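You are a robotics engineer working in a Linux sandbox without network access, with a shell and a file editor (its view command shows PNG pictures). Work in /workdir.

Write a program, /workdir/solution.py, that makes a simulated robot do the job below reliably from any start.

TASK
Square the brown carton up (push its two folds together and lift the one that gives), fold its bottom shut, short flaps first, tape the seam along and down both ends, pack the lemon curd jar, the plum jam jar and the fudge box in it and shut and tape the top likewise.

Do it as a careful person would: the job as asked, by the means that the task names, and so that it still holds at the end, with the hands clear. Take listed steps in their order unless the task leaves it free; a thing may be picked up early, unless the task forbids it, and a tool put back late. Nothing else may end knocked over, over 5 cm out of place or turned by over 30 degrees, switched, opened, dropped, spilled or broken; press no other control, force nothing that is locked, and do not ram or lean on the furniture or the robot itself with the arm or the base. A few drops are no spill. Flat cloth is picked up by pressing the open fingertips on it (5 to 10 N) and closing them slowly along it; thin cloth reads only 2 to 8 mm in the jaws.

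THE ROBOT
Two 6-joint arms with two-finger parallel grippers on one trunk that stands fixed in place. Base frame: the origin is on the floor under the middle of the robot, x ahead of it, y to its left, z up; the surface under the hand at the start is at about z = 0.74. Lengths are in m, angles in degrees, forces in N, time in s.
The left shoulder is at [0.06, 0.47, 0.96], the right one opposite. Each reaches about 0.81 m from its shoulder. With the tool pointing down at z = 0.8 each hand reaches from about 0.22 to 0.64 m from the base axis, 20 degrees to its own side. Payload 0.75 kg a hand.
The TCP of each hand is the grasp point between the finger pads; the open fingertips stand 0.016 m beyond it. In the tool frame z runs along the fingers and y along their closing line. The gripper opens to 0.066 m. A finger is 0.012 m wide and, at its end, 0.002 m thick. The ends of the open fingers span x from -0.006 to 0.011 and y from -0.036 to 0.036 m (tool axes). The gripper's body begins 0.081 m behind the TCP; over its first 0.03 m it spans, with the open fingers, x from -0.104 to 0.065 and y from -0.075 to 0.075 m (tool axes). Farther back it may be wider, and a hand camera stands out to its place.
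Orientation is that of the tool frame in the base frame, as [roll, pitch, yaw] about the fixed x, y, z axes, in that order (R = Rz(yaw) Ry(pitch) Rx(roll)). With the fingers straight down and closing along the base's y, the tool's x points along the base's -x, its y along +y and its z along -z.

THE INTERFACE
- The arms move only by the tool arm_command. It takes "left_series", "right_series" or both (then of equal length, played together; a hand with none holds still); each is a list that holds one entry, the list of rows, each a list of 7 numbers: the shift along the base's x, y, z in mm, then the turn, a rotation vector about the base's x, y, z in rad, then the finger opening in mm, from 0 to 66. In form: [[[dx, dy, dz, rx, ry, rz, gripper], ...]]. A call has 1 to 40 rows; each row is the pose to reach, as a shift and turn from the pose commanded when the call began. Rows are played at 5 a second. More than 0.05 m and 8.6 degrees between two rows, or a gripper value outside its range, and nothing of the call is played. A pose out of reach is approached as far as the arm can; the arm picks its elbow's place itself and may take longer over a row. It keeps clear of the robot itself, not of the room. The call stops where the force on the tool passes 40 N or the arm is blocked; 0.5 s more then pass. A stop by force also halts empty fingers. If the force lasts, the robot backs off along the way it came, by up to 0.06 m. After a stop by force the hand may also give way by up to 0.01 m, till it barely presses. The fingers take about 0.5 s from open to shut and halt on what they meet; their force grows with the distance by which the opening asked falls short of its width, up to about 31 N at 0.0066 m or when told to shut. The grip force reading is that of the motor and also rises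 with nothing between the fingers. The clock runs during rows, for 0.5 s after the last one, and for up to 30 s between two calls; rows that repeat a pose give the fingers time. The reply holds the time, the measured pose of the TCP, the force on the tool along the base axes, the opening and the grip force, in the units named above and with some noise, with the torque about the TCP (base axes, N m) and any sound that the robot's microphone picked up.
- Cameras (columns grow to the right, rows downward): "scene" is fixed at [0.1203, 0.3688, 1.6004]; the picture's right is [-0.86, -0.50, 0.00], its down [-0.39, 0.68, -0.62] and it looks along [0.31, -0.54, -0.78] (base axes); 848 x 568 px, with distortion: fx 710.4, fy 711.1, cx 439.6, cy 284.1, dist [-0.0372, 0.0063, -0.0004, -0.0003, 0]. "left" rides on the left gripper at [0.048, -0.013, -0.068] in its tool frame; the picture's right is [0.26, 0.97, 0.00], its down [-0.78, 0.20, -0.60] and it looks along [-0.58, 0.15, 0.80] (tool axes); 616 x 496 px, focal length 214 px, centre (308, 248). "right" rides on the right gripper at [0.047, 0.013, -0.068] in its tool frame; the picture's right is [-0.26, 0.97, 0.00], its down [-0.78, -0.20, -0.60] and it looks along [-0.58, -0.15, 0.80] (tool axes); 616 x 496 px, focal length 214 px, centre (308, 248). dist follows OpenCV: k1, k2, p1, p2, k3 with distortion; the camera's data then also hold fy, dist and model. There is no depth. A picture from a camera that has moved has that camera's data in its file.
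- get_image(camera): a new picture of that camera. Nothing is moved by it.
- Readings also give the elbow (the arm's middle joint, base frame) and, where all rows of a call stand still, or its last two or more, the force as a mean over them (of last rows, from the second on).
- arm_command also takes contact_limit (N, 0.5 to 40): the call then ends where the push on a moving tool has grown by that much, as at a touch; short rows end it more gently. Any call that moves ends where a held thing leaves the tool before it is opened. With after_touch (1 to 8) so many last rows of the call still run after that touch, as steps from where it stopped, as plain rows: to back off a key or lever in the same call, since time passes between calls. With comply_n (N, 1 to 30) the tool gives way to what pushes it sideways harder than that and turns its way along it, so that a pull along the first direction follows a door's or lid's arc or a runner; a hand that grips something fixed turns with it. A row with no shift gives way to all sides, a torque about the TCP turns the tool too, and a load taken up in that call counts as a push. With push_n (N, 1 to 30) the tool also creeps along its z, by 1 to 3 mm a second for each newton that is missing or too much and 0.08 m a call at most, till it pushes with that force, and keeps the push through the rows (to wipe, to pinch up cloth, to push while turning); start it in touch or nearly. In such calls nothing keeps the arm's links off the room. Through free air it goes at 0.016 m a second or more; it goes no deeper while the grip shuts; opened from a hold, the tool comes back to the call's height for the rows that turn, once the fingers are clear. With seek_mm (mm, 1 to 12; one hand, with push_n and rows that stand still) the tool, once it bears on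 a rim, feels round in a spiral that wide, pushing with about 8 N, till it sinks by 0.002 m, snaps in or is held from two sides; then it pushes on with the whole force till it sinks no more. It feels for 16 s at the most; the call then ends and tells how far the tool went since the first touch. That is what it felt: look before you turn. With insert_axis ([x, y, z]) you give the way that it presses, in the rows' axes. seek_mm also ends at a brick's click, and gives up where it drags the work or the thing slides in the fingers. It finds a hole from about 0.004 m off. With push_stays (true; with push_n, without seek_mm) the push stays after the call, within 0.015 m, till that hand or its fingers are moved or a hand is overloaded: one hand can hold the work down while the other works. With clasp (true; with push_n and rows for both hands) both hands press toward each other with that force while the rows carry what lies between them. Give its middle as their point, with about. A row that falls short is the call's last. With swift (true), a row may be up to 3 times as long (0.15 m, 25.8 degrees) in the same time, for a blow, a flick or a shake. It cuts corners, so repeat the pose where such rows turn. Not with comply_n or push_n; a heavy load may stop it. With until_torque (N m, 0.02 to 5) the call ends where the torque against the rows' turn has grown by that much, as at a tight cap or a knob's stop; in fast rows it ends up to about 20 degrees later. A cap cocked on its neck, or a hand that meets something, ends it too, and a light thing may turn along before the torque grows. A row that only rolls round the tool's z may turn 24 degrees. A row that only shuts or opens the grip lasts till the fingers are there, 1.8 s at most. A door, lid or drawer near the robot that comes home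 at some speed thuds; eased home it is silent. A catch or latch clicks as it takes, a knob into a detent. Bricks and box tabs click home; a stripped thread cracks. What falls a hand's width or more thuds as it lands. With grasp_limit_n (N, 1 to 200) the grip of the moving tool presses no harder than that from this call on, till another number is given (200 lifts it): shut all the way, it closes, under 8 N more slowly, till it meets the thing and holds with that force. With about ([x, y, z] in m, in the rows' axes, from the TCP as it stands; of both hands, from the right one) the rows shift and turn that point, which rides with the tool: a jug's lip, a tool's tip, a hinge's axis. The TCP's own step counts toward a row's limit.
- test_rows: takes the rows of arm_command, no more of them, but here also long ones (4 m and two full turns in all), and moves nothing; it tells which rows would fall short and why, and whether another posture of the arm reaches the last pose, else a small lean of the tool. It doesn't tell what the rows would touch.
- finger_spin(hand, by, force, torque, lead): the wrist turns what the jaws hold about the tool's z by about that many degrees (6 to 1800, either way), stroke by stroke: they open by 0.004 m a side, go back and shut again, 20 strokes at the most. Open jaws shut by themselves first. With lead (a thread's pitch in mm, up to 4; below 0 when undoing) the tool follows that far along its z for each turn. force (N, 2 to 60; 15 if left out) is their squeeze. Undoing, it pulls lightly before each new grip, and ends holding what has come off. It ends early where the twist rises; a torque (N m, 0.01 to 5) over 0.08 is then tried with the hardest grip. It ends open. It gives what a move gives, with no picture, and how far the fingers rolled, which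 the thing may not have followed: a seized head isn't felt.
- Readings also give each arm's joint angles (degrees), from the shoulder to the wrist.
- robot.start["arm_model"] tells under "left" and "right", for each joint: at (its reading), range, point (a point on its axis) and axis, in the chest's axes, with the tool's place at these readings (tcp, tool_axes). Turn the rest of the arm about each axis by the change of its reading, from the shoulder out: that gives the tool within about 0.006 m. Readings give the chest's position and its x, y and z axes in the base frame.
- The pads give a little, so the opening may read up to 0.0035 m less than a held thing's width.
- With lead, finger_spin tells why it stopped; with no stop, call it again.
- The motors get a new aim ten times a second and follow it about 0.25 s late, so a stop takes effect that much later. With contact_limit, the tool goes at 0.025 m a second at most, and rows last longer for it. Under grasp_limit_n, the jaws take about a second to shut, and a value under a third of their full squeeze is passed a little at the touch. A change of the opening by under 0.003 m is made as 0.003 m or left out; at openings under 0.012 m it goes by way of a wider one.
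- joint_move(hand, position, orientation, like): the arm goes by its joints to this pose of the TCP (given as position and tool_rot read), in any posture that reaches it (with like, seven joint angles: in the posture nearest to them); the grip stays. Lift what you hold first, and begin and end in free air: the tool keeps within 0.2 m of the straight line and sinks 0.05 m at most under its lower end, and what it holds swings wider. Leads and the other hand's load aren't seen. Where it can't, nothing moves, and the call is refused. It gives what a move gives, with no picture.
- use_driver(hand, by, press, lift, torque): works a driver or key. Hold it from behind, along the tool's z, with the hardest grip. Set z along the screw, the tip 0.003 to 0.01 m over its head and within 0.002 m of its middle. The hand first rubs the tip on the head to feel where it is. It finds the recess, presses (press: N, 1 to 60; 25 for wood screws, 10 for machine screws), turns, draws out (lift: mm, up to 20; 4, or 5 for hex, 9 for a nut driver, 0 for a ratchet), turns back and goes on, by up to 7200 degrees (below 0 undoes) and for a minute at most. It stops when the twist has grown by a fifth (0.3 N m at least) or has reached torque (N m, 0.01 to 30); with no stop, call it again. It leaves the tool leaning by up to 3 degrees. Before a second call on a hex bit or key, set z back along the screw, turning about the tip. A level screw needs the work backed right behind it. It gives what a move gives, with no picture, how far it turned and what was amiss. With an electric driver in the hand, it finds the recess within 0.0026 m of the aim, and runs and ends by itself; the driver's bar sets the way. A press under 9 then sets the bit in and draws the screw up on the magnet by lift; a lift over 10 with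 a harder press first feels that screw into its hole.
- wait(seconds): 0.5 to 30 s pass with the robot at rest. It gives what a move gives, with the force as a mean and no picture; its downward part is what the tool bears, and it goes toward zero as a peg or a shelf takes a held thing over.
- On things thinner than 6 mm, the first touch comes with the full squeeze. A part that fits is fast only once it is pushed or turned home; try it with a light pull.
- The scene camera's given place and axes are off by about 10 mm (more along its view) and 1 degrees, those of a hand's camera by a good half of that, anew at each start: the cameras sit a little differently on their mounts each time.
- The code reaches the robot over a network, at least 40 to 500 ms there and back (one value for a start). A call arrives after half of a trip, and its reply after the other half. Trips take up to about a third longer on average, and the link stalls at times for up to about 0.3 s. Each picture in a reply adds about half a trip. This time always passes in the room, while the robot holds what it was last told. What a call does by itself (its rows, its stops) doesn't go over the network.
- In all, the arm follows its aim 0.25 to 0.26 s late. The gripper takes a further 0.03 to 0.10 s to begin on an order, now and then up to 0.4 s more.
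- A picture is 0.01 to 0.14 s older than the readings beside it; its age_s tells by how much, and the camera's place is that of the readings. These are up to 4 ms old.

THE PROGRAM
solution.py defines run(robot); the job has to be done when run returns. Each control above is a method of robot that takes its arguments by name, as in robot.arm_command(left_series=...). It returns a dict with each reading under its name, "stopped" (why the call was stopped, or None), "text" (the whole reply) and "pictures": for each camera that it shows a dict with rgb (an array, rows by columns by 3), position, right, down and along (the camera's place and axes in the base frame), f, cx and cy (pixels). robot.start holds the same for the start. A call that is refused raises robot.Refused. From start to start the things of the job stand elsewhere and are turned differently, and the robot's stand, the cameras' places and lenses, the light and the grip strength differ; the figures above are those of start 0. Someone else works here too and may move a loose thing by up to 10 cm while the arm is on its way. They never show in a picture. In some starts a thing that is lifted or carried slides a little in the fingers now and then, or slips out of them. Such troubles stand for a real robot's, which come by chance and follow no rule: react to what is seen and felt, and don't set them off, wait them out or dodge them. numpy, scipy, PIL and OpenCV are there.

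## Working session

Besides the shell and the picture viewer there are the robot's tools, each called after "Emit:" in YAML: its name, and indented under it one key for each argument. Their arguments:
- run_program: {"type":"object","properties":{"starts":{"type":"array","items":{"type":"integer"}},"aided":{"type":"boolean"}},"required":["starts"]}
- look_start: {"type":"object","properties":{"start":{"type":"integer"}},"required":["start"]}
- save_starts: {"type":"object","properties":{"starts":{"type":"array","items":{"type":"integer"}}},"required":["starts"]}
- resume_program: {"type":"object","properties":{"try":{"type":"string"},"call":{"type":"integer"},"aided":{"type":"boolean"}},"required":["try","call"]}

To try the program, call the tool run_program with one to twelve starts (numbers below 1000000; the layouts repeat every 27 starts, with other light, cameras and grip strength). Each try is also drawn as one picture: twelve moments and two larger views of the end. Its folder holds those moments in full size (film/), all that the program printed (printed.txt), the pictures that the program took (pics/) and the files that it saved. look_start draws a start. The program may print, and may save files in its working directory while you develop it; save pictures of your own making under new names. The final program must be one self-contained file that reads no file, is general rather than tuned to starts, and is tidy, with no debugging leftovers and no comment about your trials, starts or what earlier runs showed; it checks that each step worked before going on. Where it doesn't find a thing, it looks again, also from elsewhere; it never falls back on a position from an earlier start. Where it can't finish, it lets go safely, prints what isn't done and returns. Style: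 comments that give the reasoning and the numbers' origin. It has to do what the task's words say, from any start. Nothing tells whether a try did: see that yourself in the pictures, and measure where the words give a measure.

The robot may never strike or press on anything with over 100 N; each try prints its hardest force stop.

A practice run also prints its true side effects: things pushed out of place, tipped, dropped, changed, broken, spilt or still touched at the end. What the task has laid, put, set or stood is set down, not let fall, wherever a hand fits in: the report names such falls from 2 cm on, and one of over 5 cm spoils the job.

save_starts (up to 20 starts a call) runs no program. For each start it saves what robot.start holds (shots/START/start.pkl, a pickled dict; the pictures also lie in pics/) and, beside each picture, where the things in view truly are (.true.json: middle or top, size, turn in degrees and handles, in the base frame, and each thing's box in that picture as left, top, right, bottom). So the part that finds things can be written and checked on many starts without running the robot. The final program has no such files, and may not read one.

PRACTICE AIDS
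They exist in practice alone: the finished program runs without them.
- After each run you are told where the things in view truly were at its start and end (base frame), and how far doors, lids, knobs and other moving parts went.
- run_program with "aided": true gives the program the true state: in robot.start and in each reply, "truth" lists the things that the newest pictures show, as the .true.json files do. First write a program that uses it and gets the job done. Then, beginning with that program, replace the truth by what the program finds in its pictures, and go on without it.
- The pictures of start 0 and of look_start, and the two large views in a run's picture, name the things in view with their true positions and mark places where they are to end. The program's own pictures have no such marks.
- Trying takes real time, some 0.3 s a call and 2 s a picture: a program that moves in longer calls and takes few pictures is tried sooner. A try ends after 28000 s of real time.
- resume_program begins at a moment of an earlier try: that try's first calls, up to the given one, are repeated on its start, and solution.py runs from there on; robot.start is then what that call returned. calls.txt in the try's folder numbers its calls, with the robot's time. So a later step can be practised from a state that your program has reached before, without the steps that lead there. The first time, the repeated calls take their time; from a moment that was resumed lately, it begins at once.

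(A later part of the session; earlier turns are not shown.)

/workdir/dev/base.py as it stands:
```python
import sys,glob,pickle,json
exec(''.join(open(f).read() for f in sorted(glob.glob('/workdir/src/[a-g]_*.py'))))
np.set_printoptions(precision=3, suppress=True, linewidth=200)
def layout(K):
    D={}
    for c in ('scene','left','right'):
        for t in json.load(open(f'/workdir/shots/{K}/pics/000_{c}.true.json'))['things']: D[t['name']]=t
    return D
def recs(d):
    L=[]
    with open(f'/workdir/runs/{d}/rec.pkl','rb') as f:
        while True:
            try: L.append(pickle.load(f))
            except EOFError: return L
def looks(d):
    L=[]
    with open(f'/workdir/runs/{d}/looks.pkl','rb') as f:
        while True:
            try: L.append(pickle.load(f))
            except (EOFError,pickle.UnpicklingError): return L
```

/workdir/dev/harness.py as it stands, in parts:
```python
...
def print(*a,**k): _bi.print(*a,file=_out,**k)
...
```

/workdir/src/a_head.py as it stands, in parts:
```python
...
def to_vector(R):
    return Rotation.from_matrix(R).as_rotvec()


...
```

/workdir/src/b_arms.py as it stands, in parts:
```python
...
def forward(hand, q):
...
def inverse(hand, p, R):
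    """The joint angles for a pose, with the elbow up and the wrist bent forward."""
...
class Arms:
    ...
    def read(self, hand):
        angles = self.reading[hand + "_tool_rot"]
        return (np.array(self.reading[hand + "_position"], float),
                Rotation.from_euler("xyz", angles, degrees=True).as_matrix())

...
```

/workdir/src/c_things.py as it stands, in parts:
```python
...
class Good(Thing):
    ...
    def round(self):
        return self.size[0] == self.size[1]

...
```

View /workdir/v/a.png

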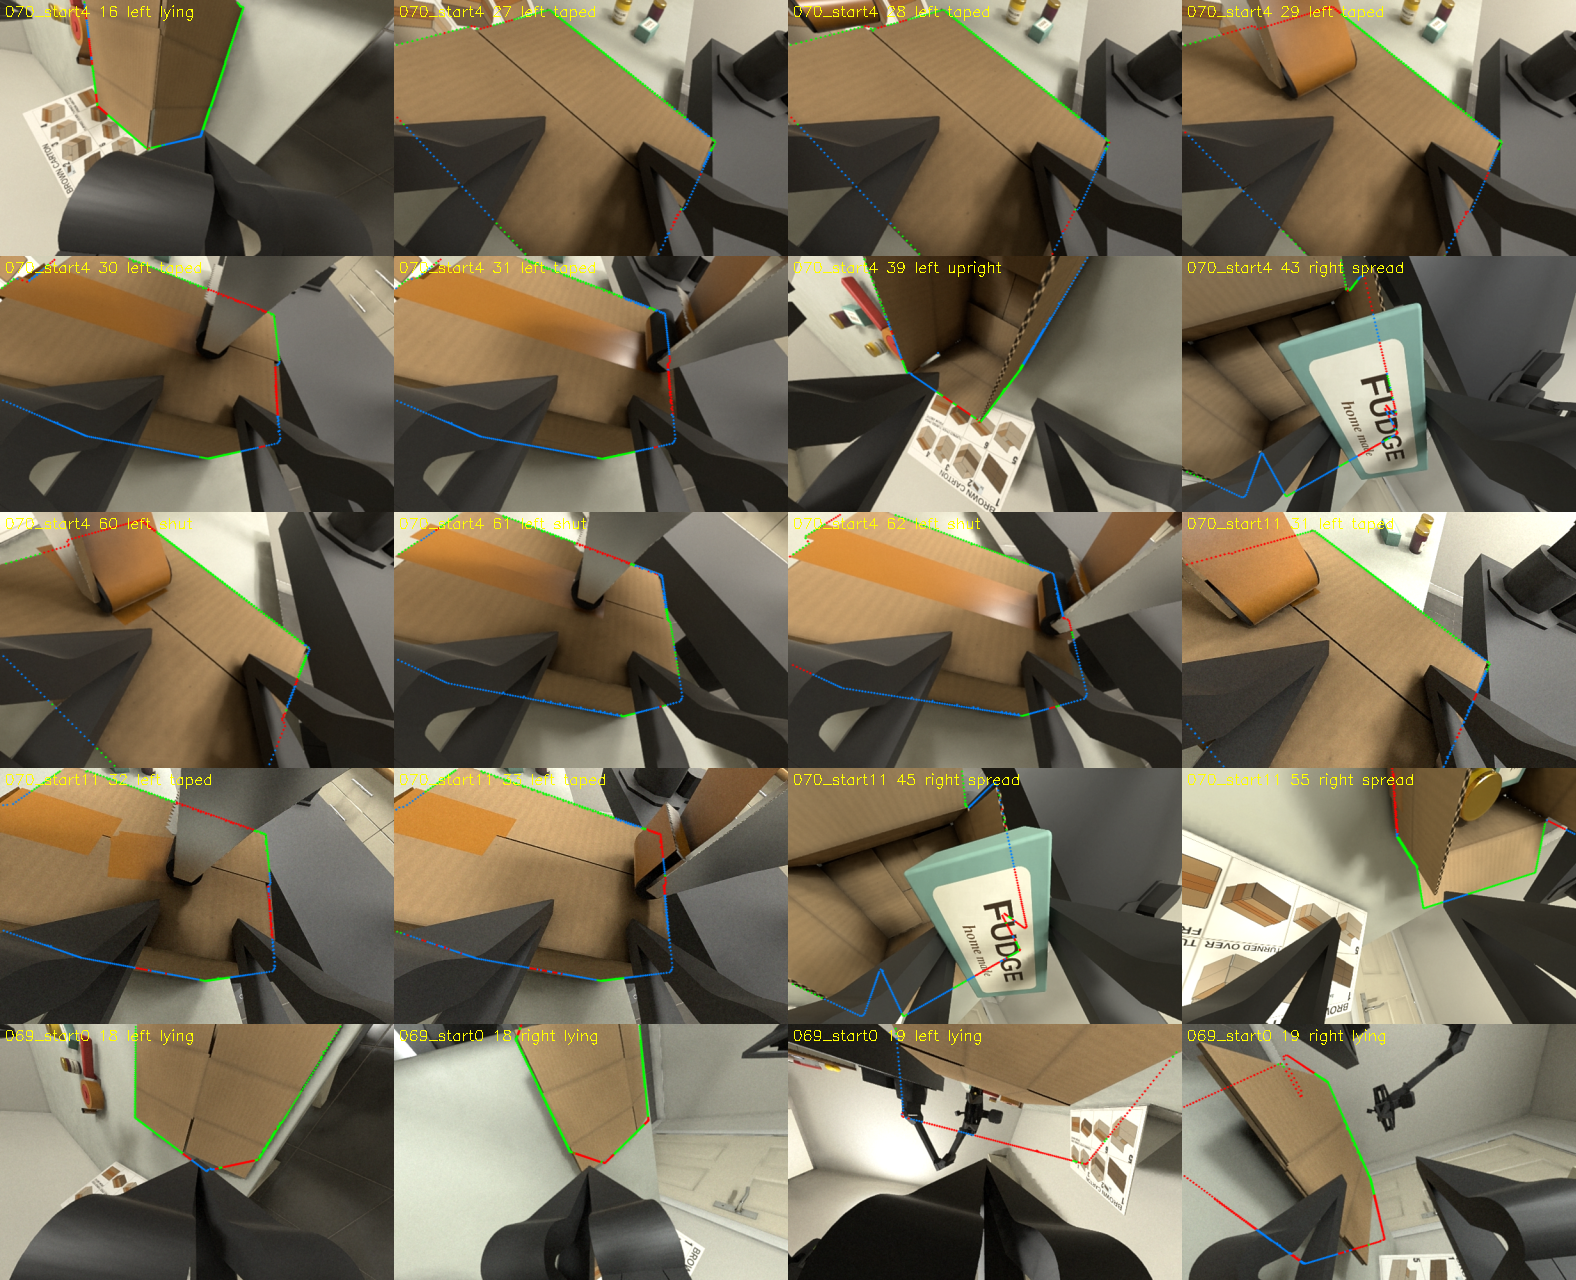

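```bash
cd /workdir && cat > dev/c7.py <<'E'
exec(open('/workdir/dev/vis.py').read())
O=[o for o in pickle.load(open('v/errs.pkl','rb')) if o['t'][0]>0.75*o['t'][1] and o['t'][0]>100 and not (o['run']=='069_start0' and o['i']>17)]
J6=(0,1,3,4,5,6)
def jac(h,p,R):
    q=inverse(h,p,R); return np.array([np.r_[(f:=forward(h,q+0.01*np.eye(7)[j]))[0]-p,to_vector(f[1]@R.T)]/0.01 for j in J6]).T
from collections import defaultdict
G=defaultdict(list)
for o in O: G[o['run'],o['h']].append(o)
for (run,h),L in G.items():
    if len(L)<4:
        for o in L: print(run,h,o['tag'],np.round(o['e'][:3]*1000),np.round(np.degrees(o['e'][3:]),1))
        continue
    A=[];b=[]
    for o in L:
        Wt=np.linalg.inv(np.linalg.cholesky(o['C']+np.diag([0.001]*3+[0.004]*3)**2)); o['J']=jac(h,*o['read']); A.append(Wt@o['J']); b.append(Wt@o['e'])
    A=np.vstack(A); b=np.concatenate(b); x=np.linalg.solve(A.T@A+np.eye(6)/9,A.T@b)
    R=np.array([o['e']-o['J']@x for o in L]); E=np.array([o['e'] for o in L])
    print(run,h,len(L),'dq',np.round(x,2),'chi raw %.2f fit %.2f'%(np.mean(b**2),np.mean((b-A@x)**2)),'rms raw',np.round(np.sqrt((E**2).mean(0))*([1000]*3+[57]*3),1),'res',np.round(np.sqrt((R**2).mean(0))*([1000]*3+[57]*3),1))
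    if run=='070_start11':
        for o,r in zip(L,R): print('    ',o['i'],o['tag'][-1].ljust(10),np.round(o['e']*([1000]*3+[57]*3),1),np.round(r*([1000]*3+[57]*3),1),np.round(np.linalg.lstsq(o['J']*np.array([1,1,1,.2,.2,.2])[:,None],o['e']*[1,1,1,.2,.2,.2],rcond=0.03)[0],1))
E
python3 dev/c7.py
```

```text
070_start4 right 20 dq [ 0.26 -0.56  0.59  0.3  -1.11 -1.07] chi raw 5.48 fit 1.01 rms raw [2.6 3.2 3.7 1.  0.8 1. ] res [2.3 2.2 2.6 0.8 0.5 0.4]
070_start4 left 16 dq [-0.85 -0.53  1.05  1.57 -0.75 -0.16] chi raw 12.40 fit 0.75 rms raw [6.1 5.  2.5 0.9 0.9 2. ] res [1.9 1.6 1.8 0.8 0.6 0.6]
070_start11 left 17 dq [-0.08 -0.15 -0.25  0.17  0.76 -0.3 ] chi raw 4.59 fit 1.57 rms raw [2.5 5.3 5.  1.2 1.  0.9] res [2.7 4.8 3.7 1.  0.8 0.9]
     0 survey     [ 1.4  2.8  1.1 -0.3  1.2 -0.3] [ 3.   0.7 -1.  -0.5  0.9 -0.1] [-0.9  0.2 -0.7  1.3  0.9 -0.9]
     17 flat       [-3.2 -1.4  2.8 -0.3  0.6 -0.4] [-2.6 -0.3 -0.2  0.1  0.4  0.1] [ 0.1 -0.3  0.   0.1  0.8  0.2]
     18 lying      [ 4.5 -3.5 -2.6 -0.8  0.9 -1. ] [ 5.6 -3.  -5.4 -0.5  0.8 -0.4] [-0.2  1.9 -1.5  0.9  1.2 -1. ]
     19 lying      [-0.6  0.8 -0.7 -2.7 -0.5  0.6] [-2.3  1.5 -5.3 -1.8  0.2  0.7] [-0.1  1.8  0.3  2.   3.4 -2.6]
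     22 bottom up  [ 1.7  1.3  4.6  0.   0.9 -2.7] [ 3.  -0.1  2.3 -0.1  0.5 -2.4] [-0.7  0.6 -1.8  1.3  2.  -3.5]
     23 creased    [ 0.3  2.3  0.9 -0.3  1.8 -0.1] [ 1.5  0.9 -1.4 -0.4  1.5  0.1] [-0.8  0.5 -1.1  1.7  1.7 -0.9]
     25 creased    [1.9 0.3 2.8 0.2 0.2 0.2] [ 2.2 -1.7  0.8 -0.2  0.   0.1] [-0.3  0.3 -1.1  0.3  0.9 -0.5]
     29 taped      [-1.1 -1.5  4.1 -1.4 -0.8  0.4] [-0.2  0.2 -0.1 -0.8 -0.7  1. ] [ 0.3 -0.4  0.8  6.  -0.3 -5.8]
     30 taped      [-1.1 -1.4  4.1 -1.5 -0.8  0.4] [-0.2  0.2 -0.2 -0.8 -0.7  1. ] [ 0.3 -0.4  0.9  6.3 -0.3 -6. ]
     31 taped      [-1.5 -2.6  4.8 -0.6 -1.5  0.9] [-0.6 -1.   0.6  0.  -1.4  1.5] [ 0.9 -0.6  0.6  4.4 -1.8 -4.3]
     35 taped      [-2.7  0.6  3.6 -0.7 -0.1 -0.6] [-2.4  0.2 -0.9  0.1  0.2 -0.1] [ 0.  -0.4  0.4  0.2  0.8 -0.5]
     38 on end     [-0.7 -0.6  5.   0.4 -0.4 -0.8] [-0.5 -0.9  0.4  1.2 -0.1 -0.4] [ 0.1 -0.5 -0.6 -1.   0.3  0.8]
     41 upright    [ 1.4 -0.1  1.3  0.2  0.9 -0.5] [ 2.4 -0.7 -0.8  0.1  0.7 -0.1] [-0.4  0.6 -1.4  0.7  1.8 -0.6]
     42 spread     [-1.  -0.1  2.3  0.5 -0.  -0.4] [ 0.1 -0.5 -0.   0.5 -0.2  0. ] [ 0.1 -0.  -0.6 -0.6  0.9  0.3]
     55 spread     [-6.7 20.7 15.2 -2.8 -1.5 -1.1] [-5.9 19.4 12.8 -2.9 -1.8 -0.7] [-0.6 -6.4  7.   0.6 -3.1 -2.8]
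     60 shut       [-1.4 -1.8  4.6 -1.2 -0.9  0.5] [-1.4  0.3 -0.2 -0.3 -0.8  1. ] [ 0.5 -0.5  0.8  3.9 -0.  -3.8]
     61 shut       [-1.6 -1.6  4.5 -1.3 -1.   0.6] [-1.6  0.4 -0.3 -0.4 -0.8  1. ] [ 0.5 -0.5  1.   4.3  0.  -4.1]
070_start11 right 19 dq [ 0.63  0.44 -0.54 -2.63  0.57  0.61] chi raw 16.48 fit 0.65 rms raw [4.8 3.6 3.  2.2 1.2 1.5] res [2.3 1.9 2.3 0.8 0.4 0.7]
     0 survey     [ 1.  -3.7 -3.2 -2.7 -0.8 -0.4] [-1.5  1.6 -3.9 -0.2 -0.4  0.1] [ 1.2 -0.1  0.8 -3.  -0.5  1. ]
     16 flat       [ 0.7 -6.3 -1.  -1.1 -1.5  0. ] [-2.2 -4.5 -0.6  0.9  0.2 -0.7] [ 0.2 -0.9  1.9 -1.9 -1.   0.8]
     17 flat       [-4.4  0.9 -6.  -1.4  0.2  2.3] [ 0.   1.1 -1.9  0.2 -0.2 -0.1] [ 0.7  0.7 -0.3 -2.   0.1 -0. ]
     18 lying      [-6.9 -0.7 -4.6 -2.6 -1.3  1.1] [-5.1  0.7  0.6 -0.3 -0.8 -0.3] [ 1.4 -0.8  0.9 -3.2 -0.8  1.1]
     19 lying      [-7.4  4.5  1.3 -2.9  0.3  3.4] [ 2.2  2.5  4.9 -2.3 -0.1  0.1] [ 1.  -1.6 -0.5 -3.2 -1.5  2.8]
     22 bottom up  [-0.7 -0.5 -3.6 -3.  -1.4 -2.2] [-3.   3.  -2.4 -0.6 -0.7 -2.7] [ 2.  -0.1  0.6 -4.3 -0.8  4.9]
     23 creased    [ 2.  -2.9  1.8 -2.5 -0.7  0.4] [-0.7  0.4  2.6 -0.2  0.2 -0. ] [ 0.8  0.4 -1.1 -2.8  1.3  0.9]
     24 creased    [ 5.9 -3.4 -0.8 -1.2 -1.4 -0. ] [ 2.4 -1.4  0.2  0.7  0.5  0. ] [-0.   0.2 -0.3 -1.8  0.2 -0.1]
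     25 creased    [-2.6  0.8 -4.6 -2.6 -1.   0.8] [-2.6  1.9 -1.9 -0.6 -0.3 -0.5] [ 2.1  0.2 -0.2 -4.5 -0.5  3.1]
     35 taped      [-5.7  7.2  2.3 -0.8  0.8  2.4] [ 3.5  1.4  2.6 -1.2  0.5 -1. ] [ 1.1 -1.3 -0.2 -1.3 -1.4  2. ]
     38 on end     [-9.7  6.8  0.2  1.5  0.2  2.8] [-0.5  0.8 -0.4  0.7 -0.2 -0.5] [ 1.1  1.2 -0.4 -1.7  1.7 -0.1]
     41 upright    [ 2.4 -3.3 -2.7 -2.1 -1.7  1. ] [-0.1 -1.3 -1.3 -0.1 -0.4  0.2] [ 0.6  0.2 -0.  -2.9  0.1  0.4]
     42 spread     [ 5.7 -2.3 -1.6 -2.7 -1.4  1. ] [ 2.7 -0.2 -0.8 -0.7 -0.1  0.2] [ 0.5  1.1 -1.2 -3.2  1.   0.6]
     46 fudge box  [ 2.1  0.4  1.2 -2.3 -1.6  0.4] [-1.1  2.4  2.3 -0.4  0.3  0.2] [ 0.9  1.2 -2.2 -2.6  2.   0.7]
     49 spread     [ 4.3 -2.9  1.8 -1.1 -1.4 -0.2] [ 1.8 -0.7  3.2  0.9  0.3  0.1] [ 0.1  0.2 -0.7 -1.8  0.5  0.1]
     50 lemon curd jar [ 3.6 -1.2 -1.2 -2.  -1.8 -0.4] [ 1.2  1.   0.2 -0.  -0.1 -0.2] [ 0.6  0.9 -1.4 -2.7  0.9  0.8]
     53 spread     [ 5.8 -1.8 -1.  -2.1 -1.8  0.2] [ 2.4  0.6 -0.1 -0.  -0.1 -0.1] [ 0.5  0.8 -1.2 -2.8  0.7  0.6]
     54 plum jam jar [ 5.  -2.8 -1.  -2.2 -1.3  1. ] [ 1.7 -0.5 -0.1 -0.1  0.4  0.6] [ 0.3  0.9 -1.2 -2.4  1.1 -0.3]
     56 half shut  [ 1.6  3.6 -6.  -2.5  0.2  1.6] [ 3.1  3.7 -3.4 -0.7  0.4 -0.2] [ 1.7  1.8 -1.3 -3.7 -0.4  2.3]
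070_start0 left ('survey',) [-7. -9.  3.] [-0.7  2.  -0.2]
070_start0 left ('flat',) [7. 4. 4.] [-2.   0.4  2.8]
070_start0 right ('survey',) [-5.  4.  1.] [ 1.7  0.4 -2.9]
070_start0 right ('flat',) [-4.  2.  3.] [ 1.3  0.7 -3.3]
070_start0 right ('flat',) [ 6. -2. -1.] [ 1.8  1.8 -3.2]
069_start0 left ('survey',) [-7. -9.  3.] [-0.7  2.  -0.2]
069_start0 left ('flat',) [4. 4. 6.] [-1.8  0.2  3.1]
069_start0 right ('survey',) [-5.  4.  1.] [ 1.7  0.4 -2.9]
069_start0 right ('flat',) [-4.  2.  3.] [ 1.3  0.8 -3.8]
069_start0 right ('flat',) [ 6. -2. -1.] [ 1.9  1.7 -3. ]
054_start1 left ('survey',) [ 0. -1. -0.] [-2.6  0.7  6. ]
054_start1 right ('survey',) [ 0.  0. -1.] [-3.2 -0.1 -2.8]
054_start2 left ('survey',) [ 0. -5.  4.] [-0.6  1.5  1.2]
054_start2 right ('survey',) [-2.  1. -0.] [-1.  -2.1  2.9]
054_start3 left ('survey',) [-5. -0.  0.] [ 0.5  1.1 -2.4]
054_start3 right ('survey',) [-5. 11.  5.] [9.7 0.9 0.8]
054_start5 left ('survey',) [-3.  7.  2.] [ 1.5 -1.9  0.4]
054_start5 right ('survey',) [ 1. -1.  0.] [ 0.9 -1.1  2.2]
054_start6 left ('survey',) [-7.  8.  1.] [ 2.7  0.8 -2.6]
054_start6 right ('survey',) [ 4. -2. -1.] [-2.  -1.1  0.3]
054_start7 left ('survey',) [ 8. -5.  4.] [ 0.1 -3.6  1.2]
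054_start7 right ('survey',) [-1.  2. -0.] [-5.1 -0.2  3.7]
054_start8 left ('survey',) [-4. -7. -1.] [ 2.5  3.9 -0.3]
054_start8 right ('survey',) [-4. -1. -4.] [-2.4 -0.1  0.6]
054_start9 left ('survey',) [-1. -1.  6.] [-1.  -0.6 -2.2]
054_start9 right ('survey',) [ 3. -5. -1.] [-5.  -1.7  1.2]
054_start10 left ('survey',) [-12.  -4.   5.] [-1.9 -0.9 -2.8]
054_start10 right ('survey',) [ 5. -1.  4.] [ 2.1 -1.4 -2.5]
```

```bash
cd /workdir && ls -la . src dev | head -100 && wc -l src/*.py && cat src/a_head.py src/b_arms.py
```

```text
.:
total 108
drwxr-xr-x 10 agent agent  4096 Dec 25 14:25 .
drwxr-xr-x 22 root  root   4096 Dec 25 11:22 ..
drwxr-xr-x  2 agent agent  4096 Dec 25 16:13 __pycache__
drwxr-xr-x  2 agent agent  4096 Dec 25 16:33 dev
drwxr-xr-x  2 agent agent  4096 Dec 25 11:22 pics
drwxr-xr-x 91 agent agent  4096 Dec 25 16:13 runs
drwxr-xr-x 29 agent agent  4096 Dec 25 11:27 shots
-rw-r--r--  1 agent agent 65765 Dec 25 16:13 solution.py
drwxr-xr-x  2 agent agent  4096 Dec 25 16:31 src
drwxr-xr-x  3 agent agent  4096 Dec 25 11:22 start0
drwxr-xr-x  2 agent agent  4096 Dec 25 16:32 v

dev:
total 212
drwxr-xr-x  2 agent agent 4096 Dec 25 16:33 .
drwxr-xr-x 10 agent agent 4096 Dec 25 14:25 ..
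-rw-r--r--  1 agent agent  343 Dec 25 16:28 b.sh
-rw-r--r--  1 agent agent  738 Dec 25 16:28 base.py
-rw-r--r--  1 agent agent  448 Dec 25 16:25 c1.py
-rw-r--r--  1 agent agent 1227 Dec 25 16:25 c2.py
-rw-r--r--  1 agent agent 1814 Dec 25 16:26 c3.py
-rw-r--r--  1 agent agent  877 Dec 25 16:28 c4.py
-rw-r--r--  1 agent agent 1277 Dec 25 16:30 c5.py
-rw-r--r--  1 agent agent 1331 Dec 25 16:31 c6.py
-rw-r--r--  1 agent agent 1459 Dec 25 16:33 c7.py
-rw-r--r--  1 agent agent  571 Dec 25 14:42 calls.py
-rw-r--r--  1 agent agent 4330 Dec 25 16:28 dry.py
-rw-r--r--  1 agent agent 1490 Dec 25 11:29 e1.py
-rw-r--r--  1 agent agent 1529 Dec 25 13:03 e10.py
-rw-r--r--  1 agent agent 2273 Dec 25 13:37 e11.py
-rw-r--r--  1 agent agent 1562 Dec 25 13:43 e12.py
-rw-r--r--  1 agent agent 1838 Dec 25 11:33 e2.py
-rw-r--r--  1 agent agent 2481 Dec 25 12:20 e3.py
-rw-r--r--  1 agent agent  828 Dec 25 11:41 e4.py
-rw-r--r--  1 agent agent 3019 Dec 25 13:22 e5.py
-rw-r--r--  1 agent agent 1969 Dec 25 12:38 e6.py
-rw-r--r--  1 agent agent 2167 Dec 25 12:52 e7.py
-rw-r--r--  1 agent agent 2477 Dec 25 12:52 e7_straddle.py
-rw-r--r--  1 agent agent 2940 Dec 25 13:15 e8.py
-rw-r--r--  1 agent agent 2446 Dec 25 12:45 e9.py
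-rw-r--r--  1 agent agent 5219 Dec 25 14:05 f1.py
-rw-r--r--  1 agent agent  733 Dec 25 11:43 fitk.py
-rw-r--r--  1 agent agent 3131 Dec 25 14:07 g1.py
-rw-r--r--  1 agent agent 2210 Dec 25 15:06 harness.py
-rwxr-xr-x  1 agent agent   58 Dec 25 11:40 last.sh
-rw-r--r--  1 agent agent 9515 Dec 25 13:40 lib0.py
-rw-r--r--  1 agent agent  551 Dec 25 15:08 lk.py
-rwxr-xr-x  1 agent agent  205 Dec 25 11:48 mk.sh
-rw-r--r--  1 agent agent 3025 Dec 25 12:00 mock.py
-rw-r--r--  1 agent agent  631 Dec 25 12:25 mockr.py
-rw-r--r--  1 agent agent  901 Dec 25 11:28 mont.py
-rw-r--r--  1 agent agent 1258 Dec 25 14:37 plan.py
-rw-r--r--  1 agent agent  126 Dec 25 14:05 r.sh
-rwxr-xr-x  1 agent agent  363 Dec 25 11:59 see.sh
-rw-r--r--  1 agent agent  899 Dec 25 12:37 top.py
-rw-r--r--  1 agent agent  116 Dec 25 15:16 tr
-rw-r--r--  1 agent agent 1859 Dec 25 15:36 trace.py
-rw-r--r--  1 agent agent 5515 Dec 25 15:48 truth_eyes.py
-rw-r--r--  1 agent agent  514 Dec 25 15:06 tt.py
-rw-r--r--  1 agent agent 3213 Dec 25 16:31 vis.py
-rw-r--r--  1 agent agent  555 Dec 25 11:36 viz.py
-rw-r--r--  1 agent agent  564 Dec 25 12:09 zoom.py

src:
total 84
drwxr-xr-x  2 agent agent  4096 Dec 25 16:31 .
drwxr-xr-x 10 agent agent  4096 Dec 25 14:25 ..
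-rw-r--r--  1 agent agent  2136 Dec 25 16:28 a_head.py
-rw-r--r--  1 agent agent 10905 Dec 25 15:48 b_arms.py
-rw-r--r--  1 agent agent  2605 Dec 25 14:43 c_things.py
-rw-r--r--  1 agent agent  9737 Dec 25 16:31 d_fit.py
-rw-r--r--  1 agent agent  2797 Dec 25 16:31 e_shapes.py
-rw-r--r--  1 agent agent 39846 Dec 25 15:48 g_job.py
   82 src/a_head.py
  230 src/b_arms.py
   63 src/c_things.py
  161 src/d_fit.py
   55 src/e_shapes.py
  746 src/g_job.py
 1337 total
"""Square up a flat carton, tape its bottom, pack three goods, and tape its top.

The order of work:
  1. The goods wait on the free table beyond the tape gun, so that both hands have room.
  2. The flat carton is slid to where both arms reach its folds, and squared up.
  3. It is stood bottom up; the bottom is shut, short flaps first, and taped.
  4. It is turned over and packed; the top is shut and taped, and the gun is put back.

Lengths are in m, angles in degrees, forces in N and finger openings in mm. A pose is
(position, rotation matrix). For the carton, u runs along its length and n = Z x u.
"""
import re

import cv2
import numpy as np
from numpy.lib.stride_tricks import sliding_window_view
from scipy.spatial.transform import Rotation

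X, Y, Z = np.eye(3)
TABLE = 0.74
SIDE = {"left": 1, "right": -1}


class Trouble(Exception):
    """A step did not work out. Whoever catches this looks again and retries, or gives up."""


# ---------------------------------------------------------------- geometry

def cosd(angle):
    return np.cos(np.radians(angle))


def sind(angle):
    return np.sin(np.radians(angle))


def unit(v):
    return np.asarray(v, float) / np.linalg.norm(v)


def heading(yaw):
    return np.array([cosd(yaw), sind(yaw), 0.0])


def yaw_of(v):
    return np.degrees(np.arctan2(v[1], v[0]))


def wrap(angle, period=360):
    return (angle + period / 2) % period - period / 2


def level(p, z=0.0):
    return np.array([p[0], p[1], z])


def from_vector(v):
    return cv2.Rodrigues(np.array(v, float))[0]


def to_vector(R):
    return Rotation.from_matrix(R).as_rotvec()


def about(axis, angle):
    return from_vector(unit(axis) * np.radians(angle))


def frame(z, y):
    """The tool's rotation with the fingers along z and closing as near to y as they can."""
    z = unit(z)
    y = unit(y - z * (y @ z))
    return np.column_stack([np.cross(y, z), y, z])


def slanted(ahead, dip, camera_up):
    """Fingers side by side that point along `ahead` and dip below it by an angle."""
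    z = ahead * cosd(dip) - Z * sind(dip)
    return frame(z, np.cross(ahead, Z) * (1 if camera_up else -1))


# ---------------------------------------------------------------- the arms

# The links, from robot.start["arm_model"]. The third joint does not exist on these arms.
UPPER_ARM, FOREARM, HAND = np.array([0.06, 0, 0.3]), 0.3, 0.1997
LOW = np.array([-175, -104, -1, 2, -175, -105, -175])
HIGH = np.array([175, 70, 1, 178, 175, 126, 175])
# Joint stiffness in N m/rad, from how far the readings trail the command under known loads.
STIFFNESS = np.array([68, 140, 1, 250, 40, 55, 5.0])
# Points on the fingertips' ends, in tool axes: their middle, their rubber pad, and their edge
# on the side away from the camera, which is slippery.
TIP, PAD, EDGE = np.array([[0.0025, 0, 0.016], [0, 0, 0.016], [-0.006, 0, 0.016]])
# The pads' ends grip card only while the fingers lean between -12 and 20 degrees off its normal.
GRIPPING = 6


def shoulder(hand):
    return np.array([0.06, 0.47 * SIDE[hand], 0.96])


def forward(hand, q):
    mirror = -SIDE[hand]
    waist = about(Z, mirror * q[0])
    forearm = waist @ about(Y, q[1] + q[3])
    R = forearm @ about(Z, mirror * q[4]) @ about(Y, q[5]) @ about(Z, mirror * q[6])
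    elbow = shoulder(hand) + waist @ about(Y, q[1]) @ UPPER_ARM
    return elbow + FOREARM * forearm[:, 2] + HAND * R[:, 2], R


def inverse(hand, p, R):
    """The joint angles for a pose, with the elbow up and the wrist bent forward."""
    w = p - HAND * R[:, 2] - shoulder(hand)
    upper = np.linalg.norm(UPPER_ARM)
    bend = (w @ w - upper ** 2 - FOREARM ** 2) / (2 * upper * FOREARM)
    if abs(bend) > 1:
        raise Trouble(f"the {hand} hand cannot reach {np.round(p, 2)}")
    elbow, offset = np.degrees(np.arccos(bend)), yaw_of(UPPER_ARM[[2, 0]])
    lift = (yaw_of([w[2], np.hypot(w[0], w[1])]) - offset
            - yaw_of([upper + FOREARM * bend, FOREARM * sind(elbow)]))
    W = (about(Z, yaw_of(w)) @ about(Y, lift + elbow + offset)).T @ R
    mirror = -SIDE[hand]
    return np.array([mirror * yaw_of(w), lift, 0, elbow + offset, mirror * yaw_of(W[:, 2]),
                     np.degrees(np.arccos(np.clip(W[2, 2], -1, 1))),
                     mirror * yaw_of([-W[2, 0], W[2, 1]])])


def comfort(hand, *poses):
    """The least margin of these poses, up to 30: in degrees from the joints' limits and from
    the straight wrist, where the arm stalls, and in steps of 2 mm from the arm's full stretch
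    (0.606 m from shoulder to wrist). A margin of 10 is enough to work with."""
    margins = [30]
    for p, R, *_ in poses:
        margins.append((0.605 - np.linalg.norm(p - HAND * R[:, 2] - shoulder(hand))) / 0.002)
        if margins[-1] > 0:
            q = inverse(hand, p, R)
            margins += [q[5] - 8, *np.delete(np.minimum(q - LOW, HIGH - q), 2)]
    return min(margins)


def loaded(hand, p, R, force, moment=(0, 0, 0)):
    """The pose to command so that the soft joints push with this force when the tool is at p."""
    q = inverse(hand, p, R)
    give = np.zeros(7)
    for joint in (0, 1, 3, 4, 5, 6):
        p1, R1 = forward(hand, q + 0.01 * np.eye(7)[joint])
        torque = ((p1 - p) @ force + to_vector(R1 @ R.T) @ moment) / np.radians(0.01)
        give[joint] = np.degrees(torque / STIFFNESS[joint])
    return forward(hand, q + give)


def touching(hand, point, R, tip, force=(0, 0, 0)):
    """The pose that puts a point of the fingers on `point`, pushing with a force."""
    return loaded(hand, point - R @ tip, R, np.array(force, float))


def raised(pose, height):
    return pose[0] + height * Z, pose[1]


def swung(hand, pose, yaw):
    """The pose turned with the arm's waist, until the arm points at this yaw."""
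    turn = about(Z, yaw - yaw_of(pose[0] - HAND * pose[1][:, 2] - shoulder(hand)))
    return shoulder(hand) + turn @ (pose[0] - shoulder(hand)), turn @ pose[1]


def together(steps):
    """A list of {hand: pose} as {hand: list of poses}."""
    return {hand: [step[hand] for step in steps] for hand in steps[0]}


class Arms:
    """Moves the hands to poses in the room.

    The hands truly lie some millimetres and degrees from where they are read. `error` holds
    that difference as the pictures last showed it, and every command makes up for it.
    """

    def __init__(self, robot):
        self.robot = robot
        self.reading = robot.start
        self.command = {hand: self.read(hand) for hand in SIDE}
        self.opening = {hand: min(66, self.width(hand)) for hand in SIDE}
        self.error = {hand: (np.zeros(3), np.eye(3)) for hand in SIDE}
        self.holding = dict.fromkeys(SIDE, 0)    # the force that each hand was told to grip with
        self.sounds = []

    def read(self, hand):
        angles = self.reading[hand + "_tool_rot"]
        return (np.array(self.reading[hand + "_position"], float),
                Rotation.from_euler("xyz", angles, degrees=True).as_matrix())

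    def width(self, hand):
        return 1000 * self.reading[hand + "_gripper_width"]

    def in_room(self, hand, pose):
        shift, turn = self.error[hand]
        return pose[0] + shift, turn @ pose[1]

    def as_read(self, hand, pose):
        shift, turn = self.error[hand]
        return pose[0] - shift, turn.T @ pose[1]

    def correct(self, hand, miss):
        """Takes note that the hand truly is this far from where it was reckoned to be."""
        shift, turn = self.error[hand]
        self.error[hand] = shift + miss, turn

    def pose(self, hand):
        """Where the hand has got to."""
        return self.in_room(hand, self.read(hand))

    def point(self, hand, tip):
        """Where a point of the hand, given in tool axes, has got to."""
        p, R = self.pose(hand)
        return p + R @ tip

    def aim(self, hand):
        """Where the hand was last told to go."""
        return self.in_room(hand, self.command[hand])

    def go(self, speed=0.2, turn=40, hold=0, **ways):
        """Moves the named hands in straight lines through poses, which may have the finger
        opening as a third entry. `hold` repeats the last row, to give the fingers time."""
        ways = {hand: way if isinstance(way, list) else [way] for hand, way in ways.items()}
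        rows = {hand: [(*self.command[hand], self.opening[hand])] for hand in ways}
        for i in range(max(map(len, ways.values()))):
            legs = {}
            for hand, way in ways.items():
                goal, (p0, R0, opening) = way[min(i, len(way) - 1)], rows[hand][-1]
                p1, R1 = self.as_read(hand, goal)
                legs[hand] = p0, R0, p1 - p0, to_vector(R1 @ R0.T), (*goal, opening)[2]
            seconds = max(max(np.linalg.norm(leg[2]) / speed,
                              np.degrees(np.linalg.norm(leg[3])) / turn) for leg in legs.values())
            count = max(1, int(np.ceil(5 * seconds - 1e-6)))
            for hand, (p0, R0, shift, spin, opening) in legs.items():
                rows[hand] += [(p0 + f * shift, from_vector(f * spin) @ R0, opening)
                               for f in np.arange(1, count + 1) / count]
        rows = {hand: way[1:] + way[-1:] * hold for hand, way in rows.items()}
        for first in range(0, max(map(len, rows.values())), 40):
            self.play({hand: way[first:first + 40] for hand, way in rows.items()})

    def play(self, rows, **series):
        for hand, way in rows.items():
            p0, R0 = self.command[hand]
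            series[hand + "_series"] = [[np.r_[1000 * (p - p0), to_vector(R @ R0.T), opening].tolist()
                                         for p, R, opening in way]]
        try:
            self.reading = self.robot.arm_command(**series)
        except self.robot.Refused as refusal:
            raise Trouble(f"a move was refused: {refusal}")
        for hand, way in rows.items():
            self.command[hand], self.opening[hand] = way[-1][:2], way[-1][2]
        text = self.reading["text"]
        for line in text.splitlines():
            if line.startswith("heard:"):
                self.sounds += line[6:].replace(",", " ").split()
        stop = self.reading["stopped"]
        if stop or "out of reach" in text:
            # The robot then takes the measured poses as the commanded ones.
            self.command = {hand: self.read(hand) for hand in SIDE}
            if not stop or "left the tool" not in stop or any(self.holding.values()):
                raise Trouble(stop or "a pose was out of reach")
            # Only a flap has got away from between the fingers, as it should.
            done = int(re.search(r"row (\d+)", stop)[1])
            self.play({hand: way[done:] or way[-1:] for hand, way in rows.items()})

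    def swing(self, **goals):
        """Moves through free air joint by joint, which keeps clear of the straight wrist and
        of the joints' limits. The tool never dips below the lower end of its way."""
        ends = {hand: (inverse(hand, *self.aim(hand)), inverse(hand, *goal[:2]))
                for hand, goal in goals.items()}
        count = int(max(np.abs(q1 - q0).max() for q0, q1 in ends.values()) / 12) + 1
        ways = {}
        for hand, (q0, q1) in ends.items():
            floor = min(self.aim(hand)[0][2], goals[hand][0][2])
            poses = [forward(hand, q0 + (q1 - q0) * (i + 1) / count) for i in range(count)]
            ways[hand] = [(level(p, max(p[2], floor)), R, *goals[hand][2:]) for p, R in poses]
        self.go(speed=0.245, turn=42.5, **ways)

    def settle(self, rounds=2, **goals):
        """Takes out what friction and weight leave between the command and the hand."""
        for _ in range(rounds):
            miss = {hand: goal[0] - self.pose(hand)[0] for hand, goal in goals.items()}
            if max(np.linalg.norm(m) for m in miss.values()) < 0.002:
                break
            self.go(speed=0.05, **{hand: (self.aim(hand)[0] + miss[hand], *goal[1:])
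                                   for hand, goal in goals.items()})

    def shift(self, speed=0.15, **shifts):
        self.go(speed, **{hand: (self.aim(hand)[0] + shift, self.aim(hand)[1])
                          for hand, shift in shifts.items()})

    def rise(self, height, hands=SIDE):
        """Lifts the hands that are below this height straight up to it."""
        gaps = {hand: height - self.aim(hand)[0][2] for hand in hands}
        shifts = {hand: gap * Z for hand, gap in gaps.items() if gap > 0.005}
        if shifts:
            self.shift(**shifts)

    def grip(self, hand, force=200):
        """Shuts the fingers, with no more than this force."""
        self.play({hand: [(*self.command[hand], 0)] * 3}, grasp_limit_n=force)
        self.holding[hand] = force

    def release(self, hand, opening=66):
        force, self.holding[hand] = self.holding[hand], 0
        self.play({hand: [(*self.command[hand], opening)] * 3})
        if 0 < force < 200:    # the limit is lifted only once the fingers are off the thing
            self.play({hand: [(*self.command[hand], opening)]}, grasp_limit_n=200)
```

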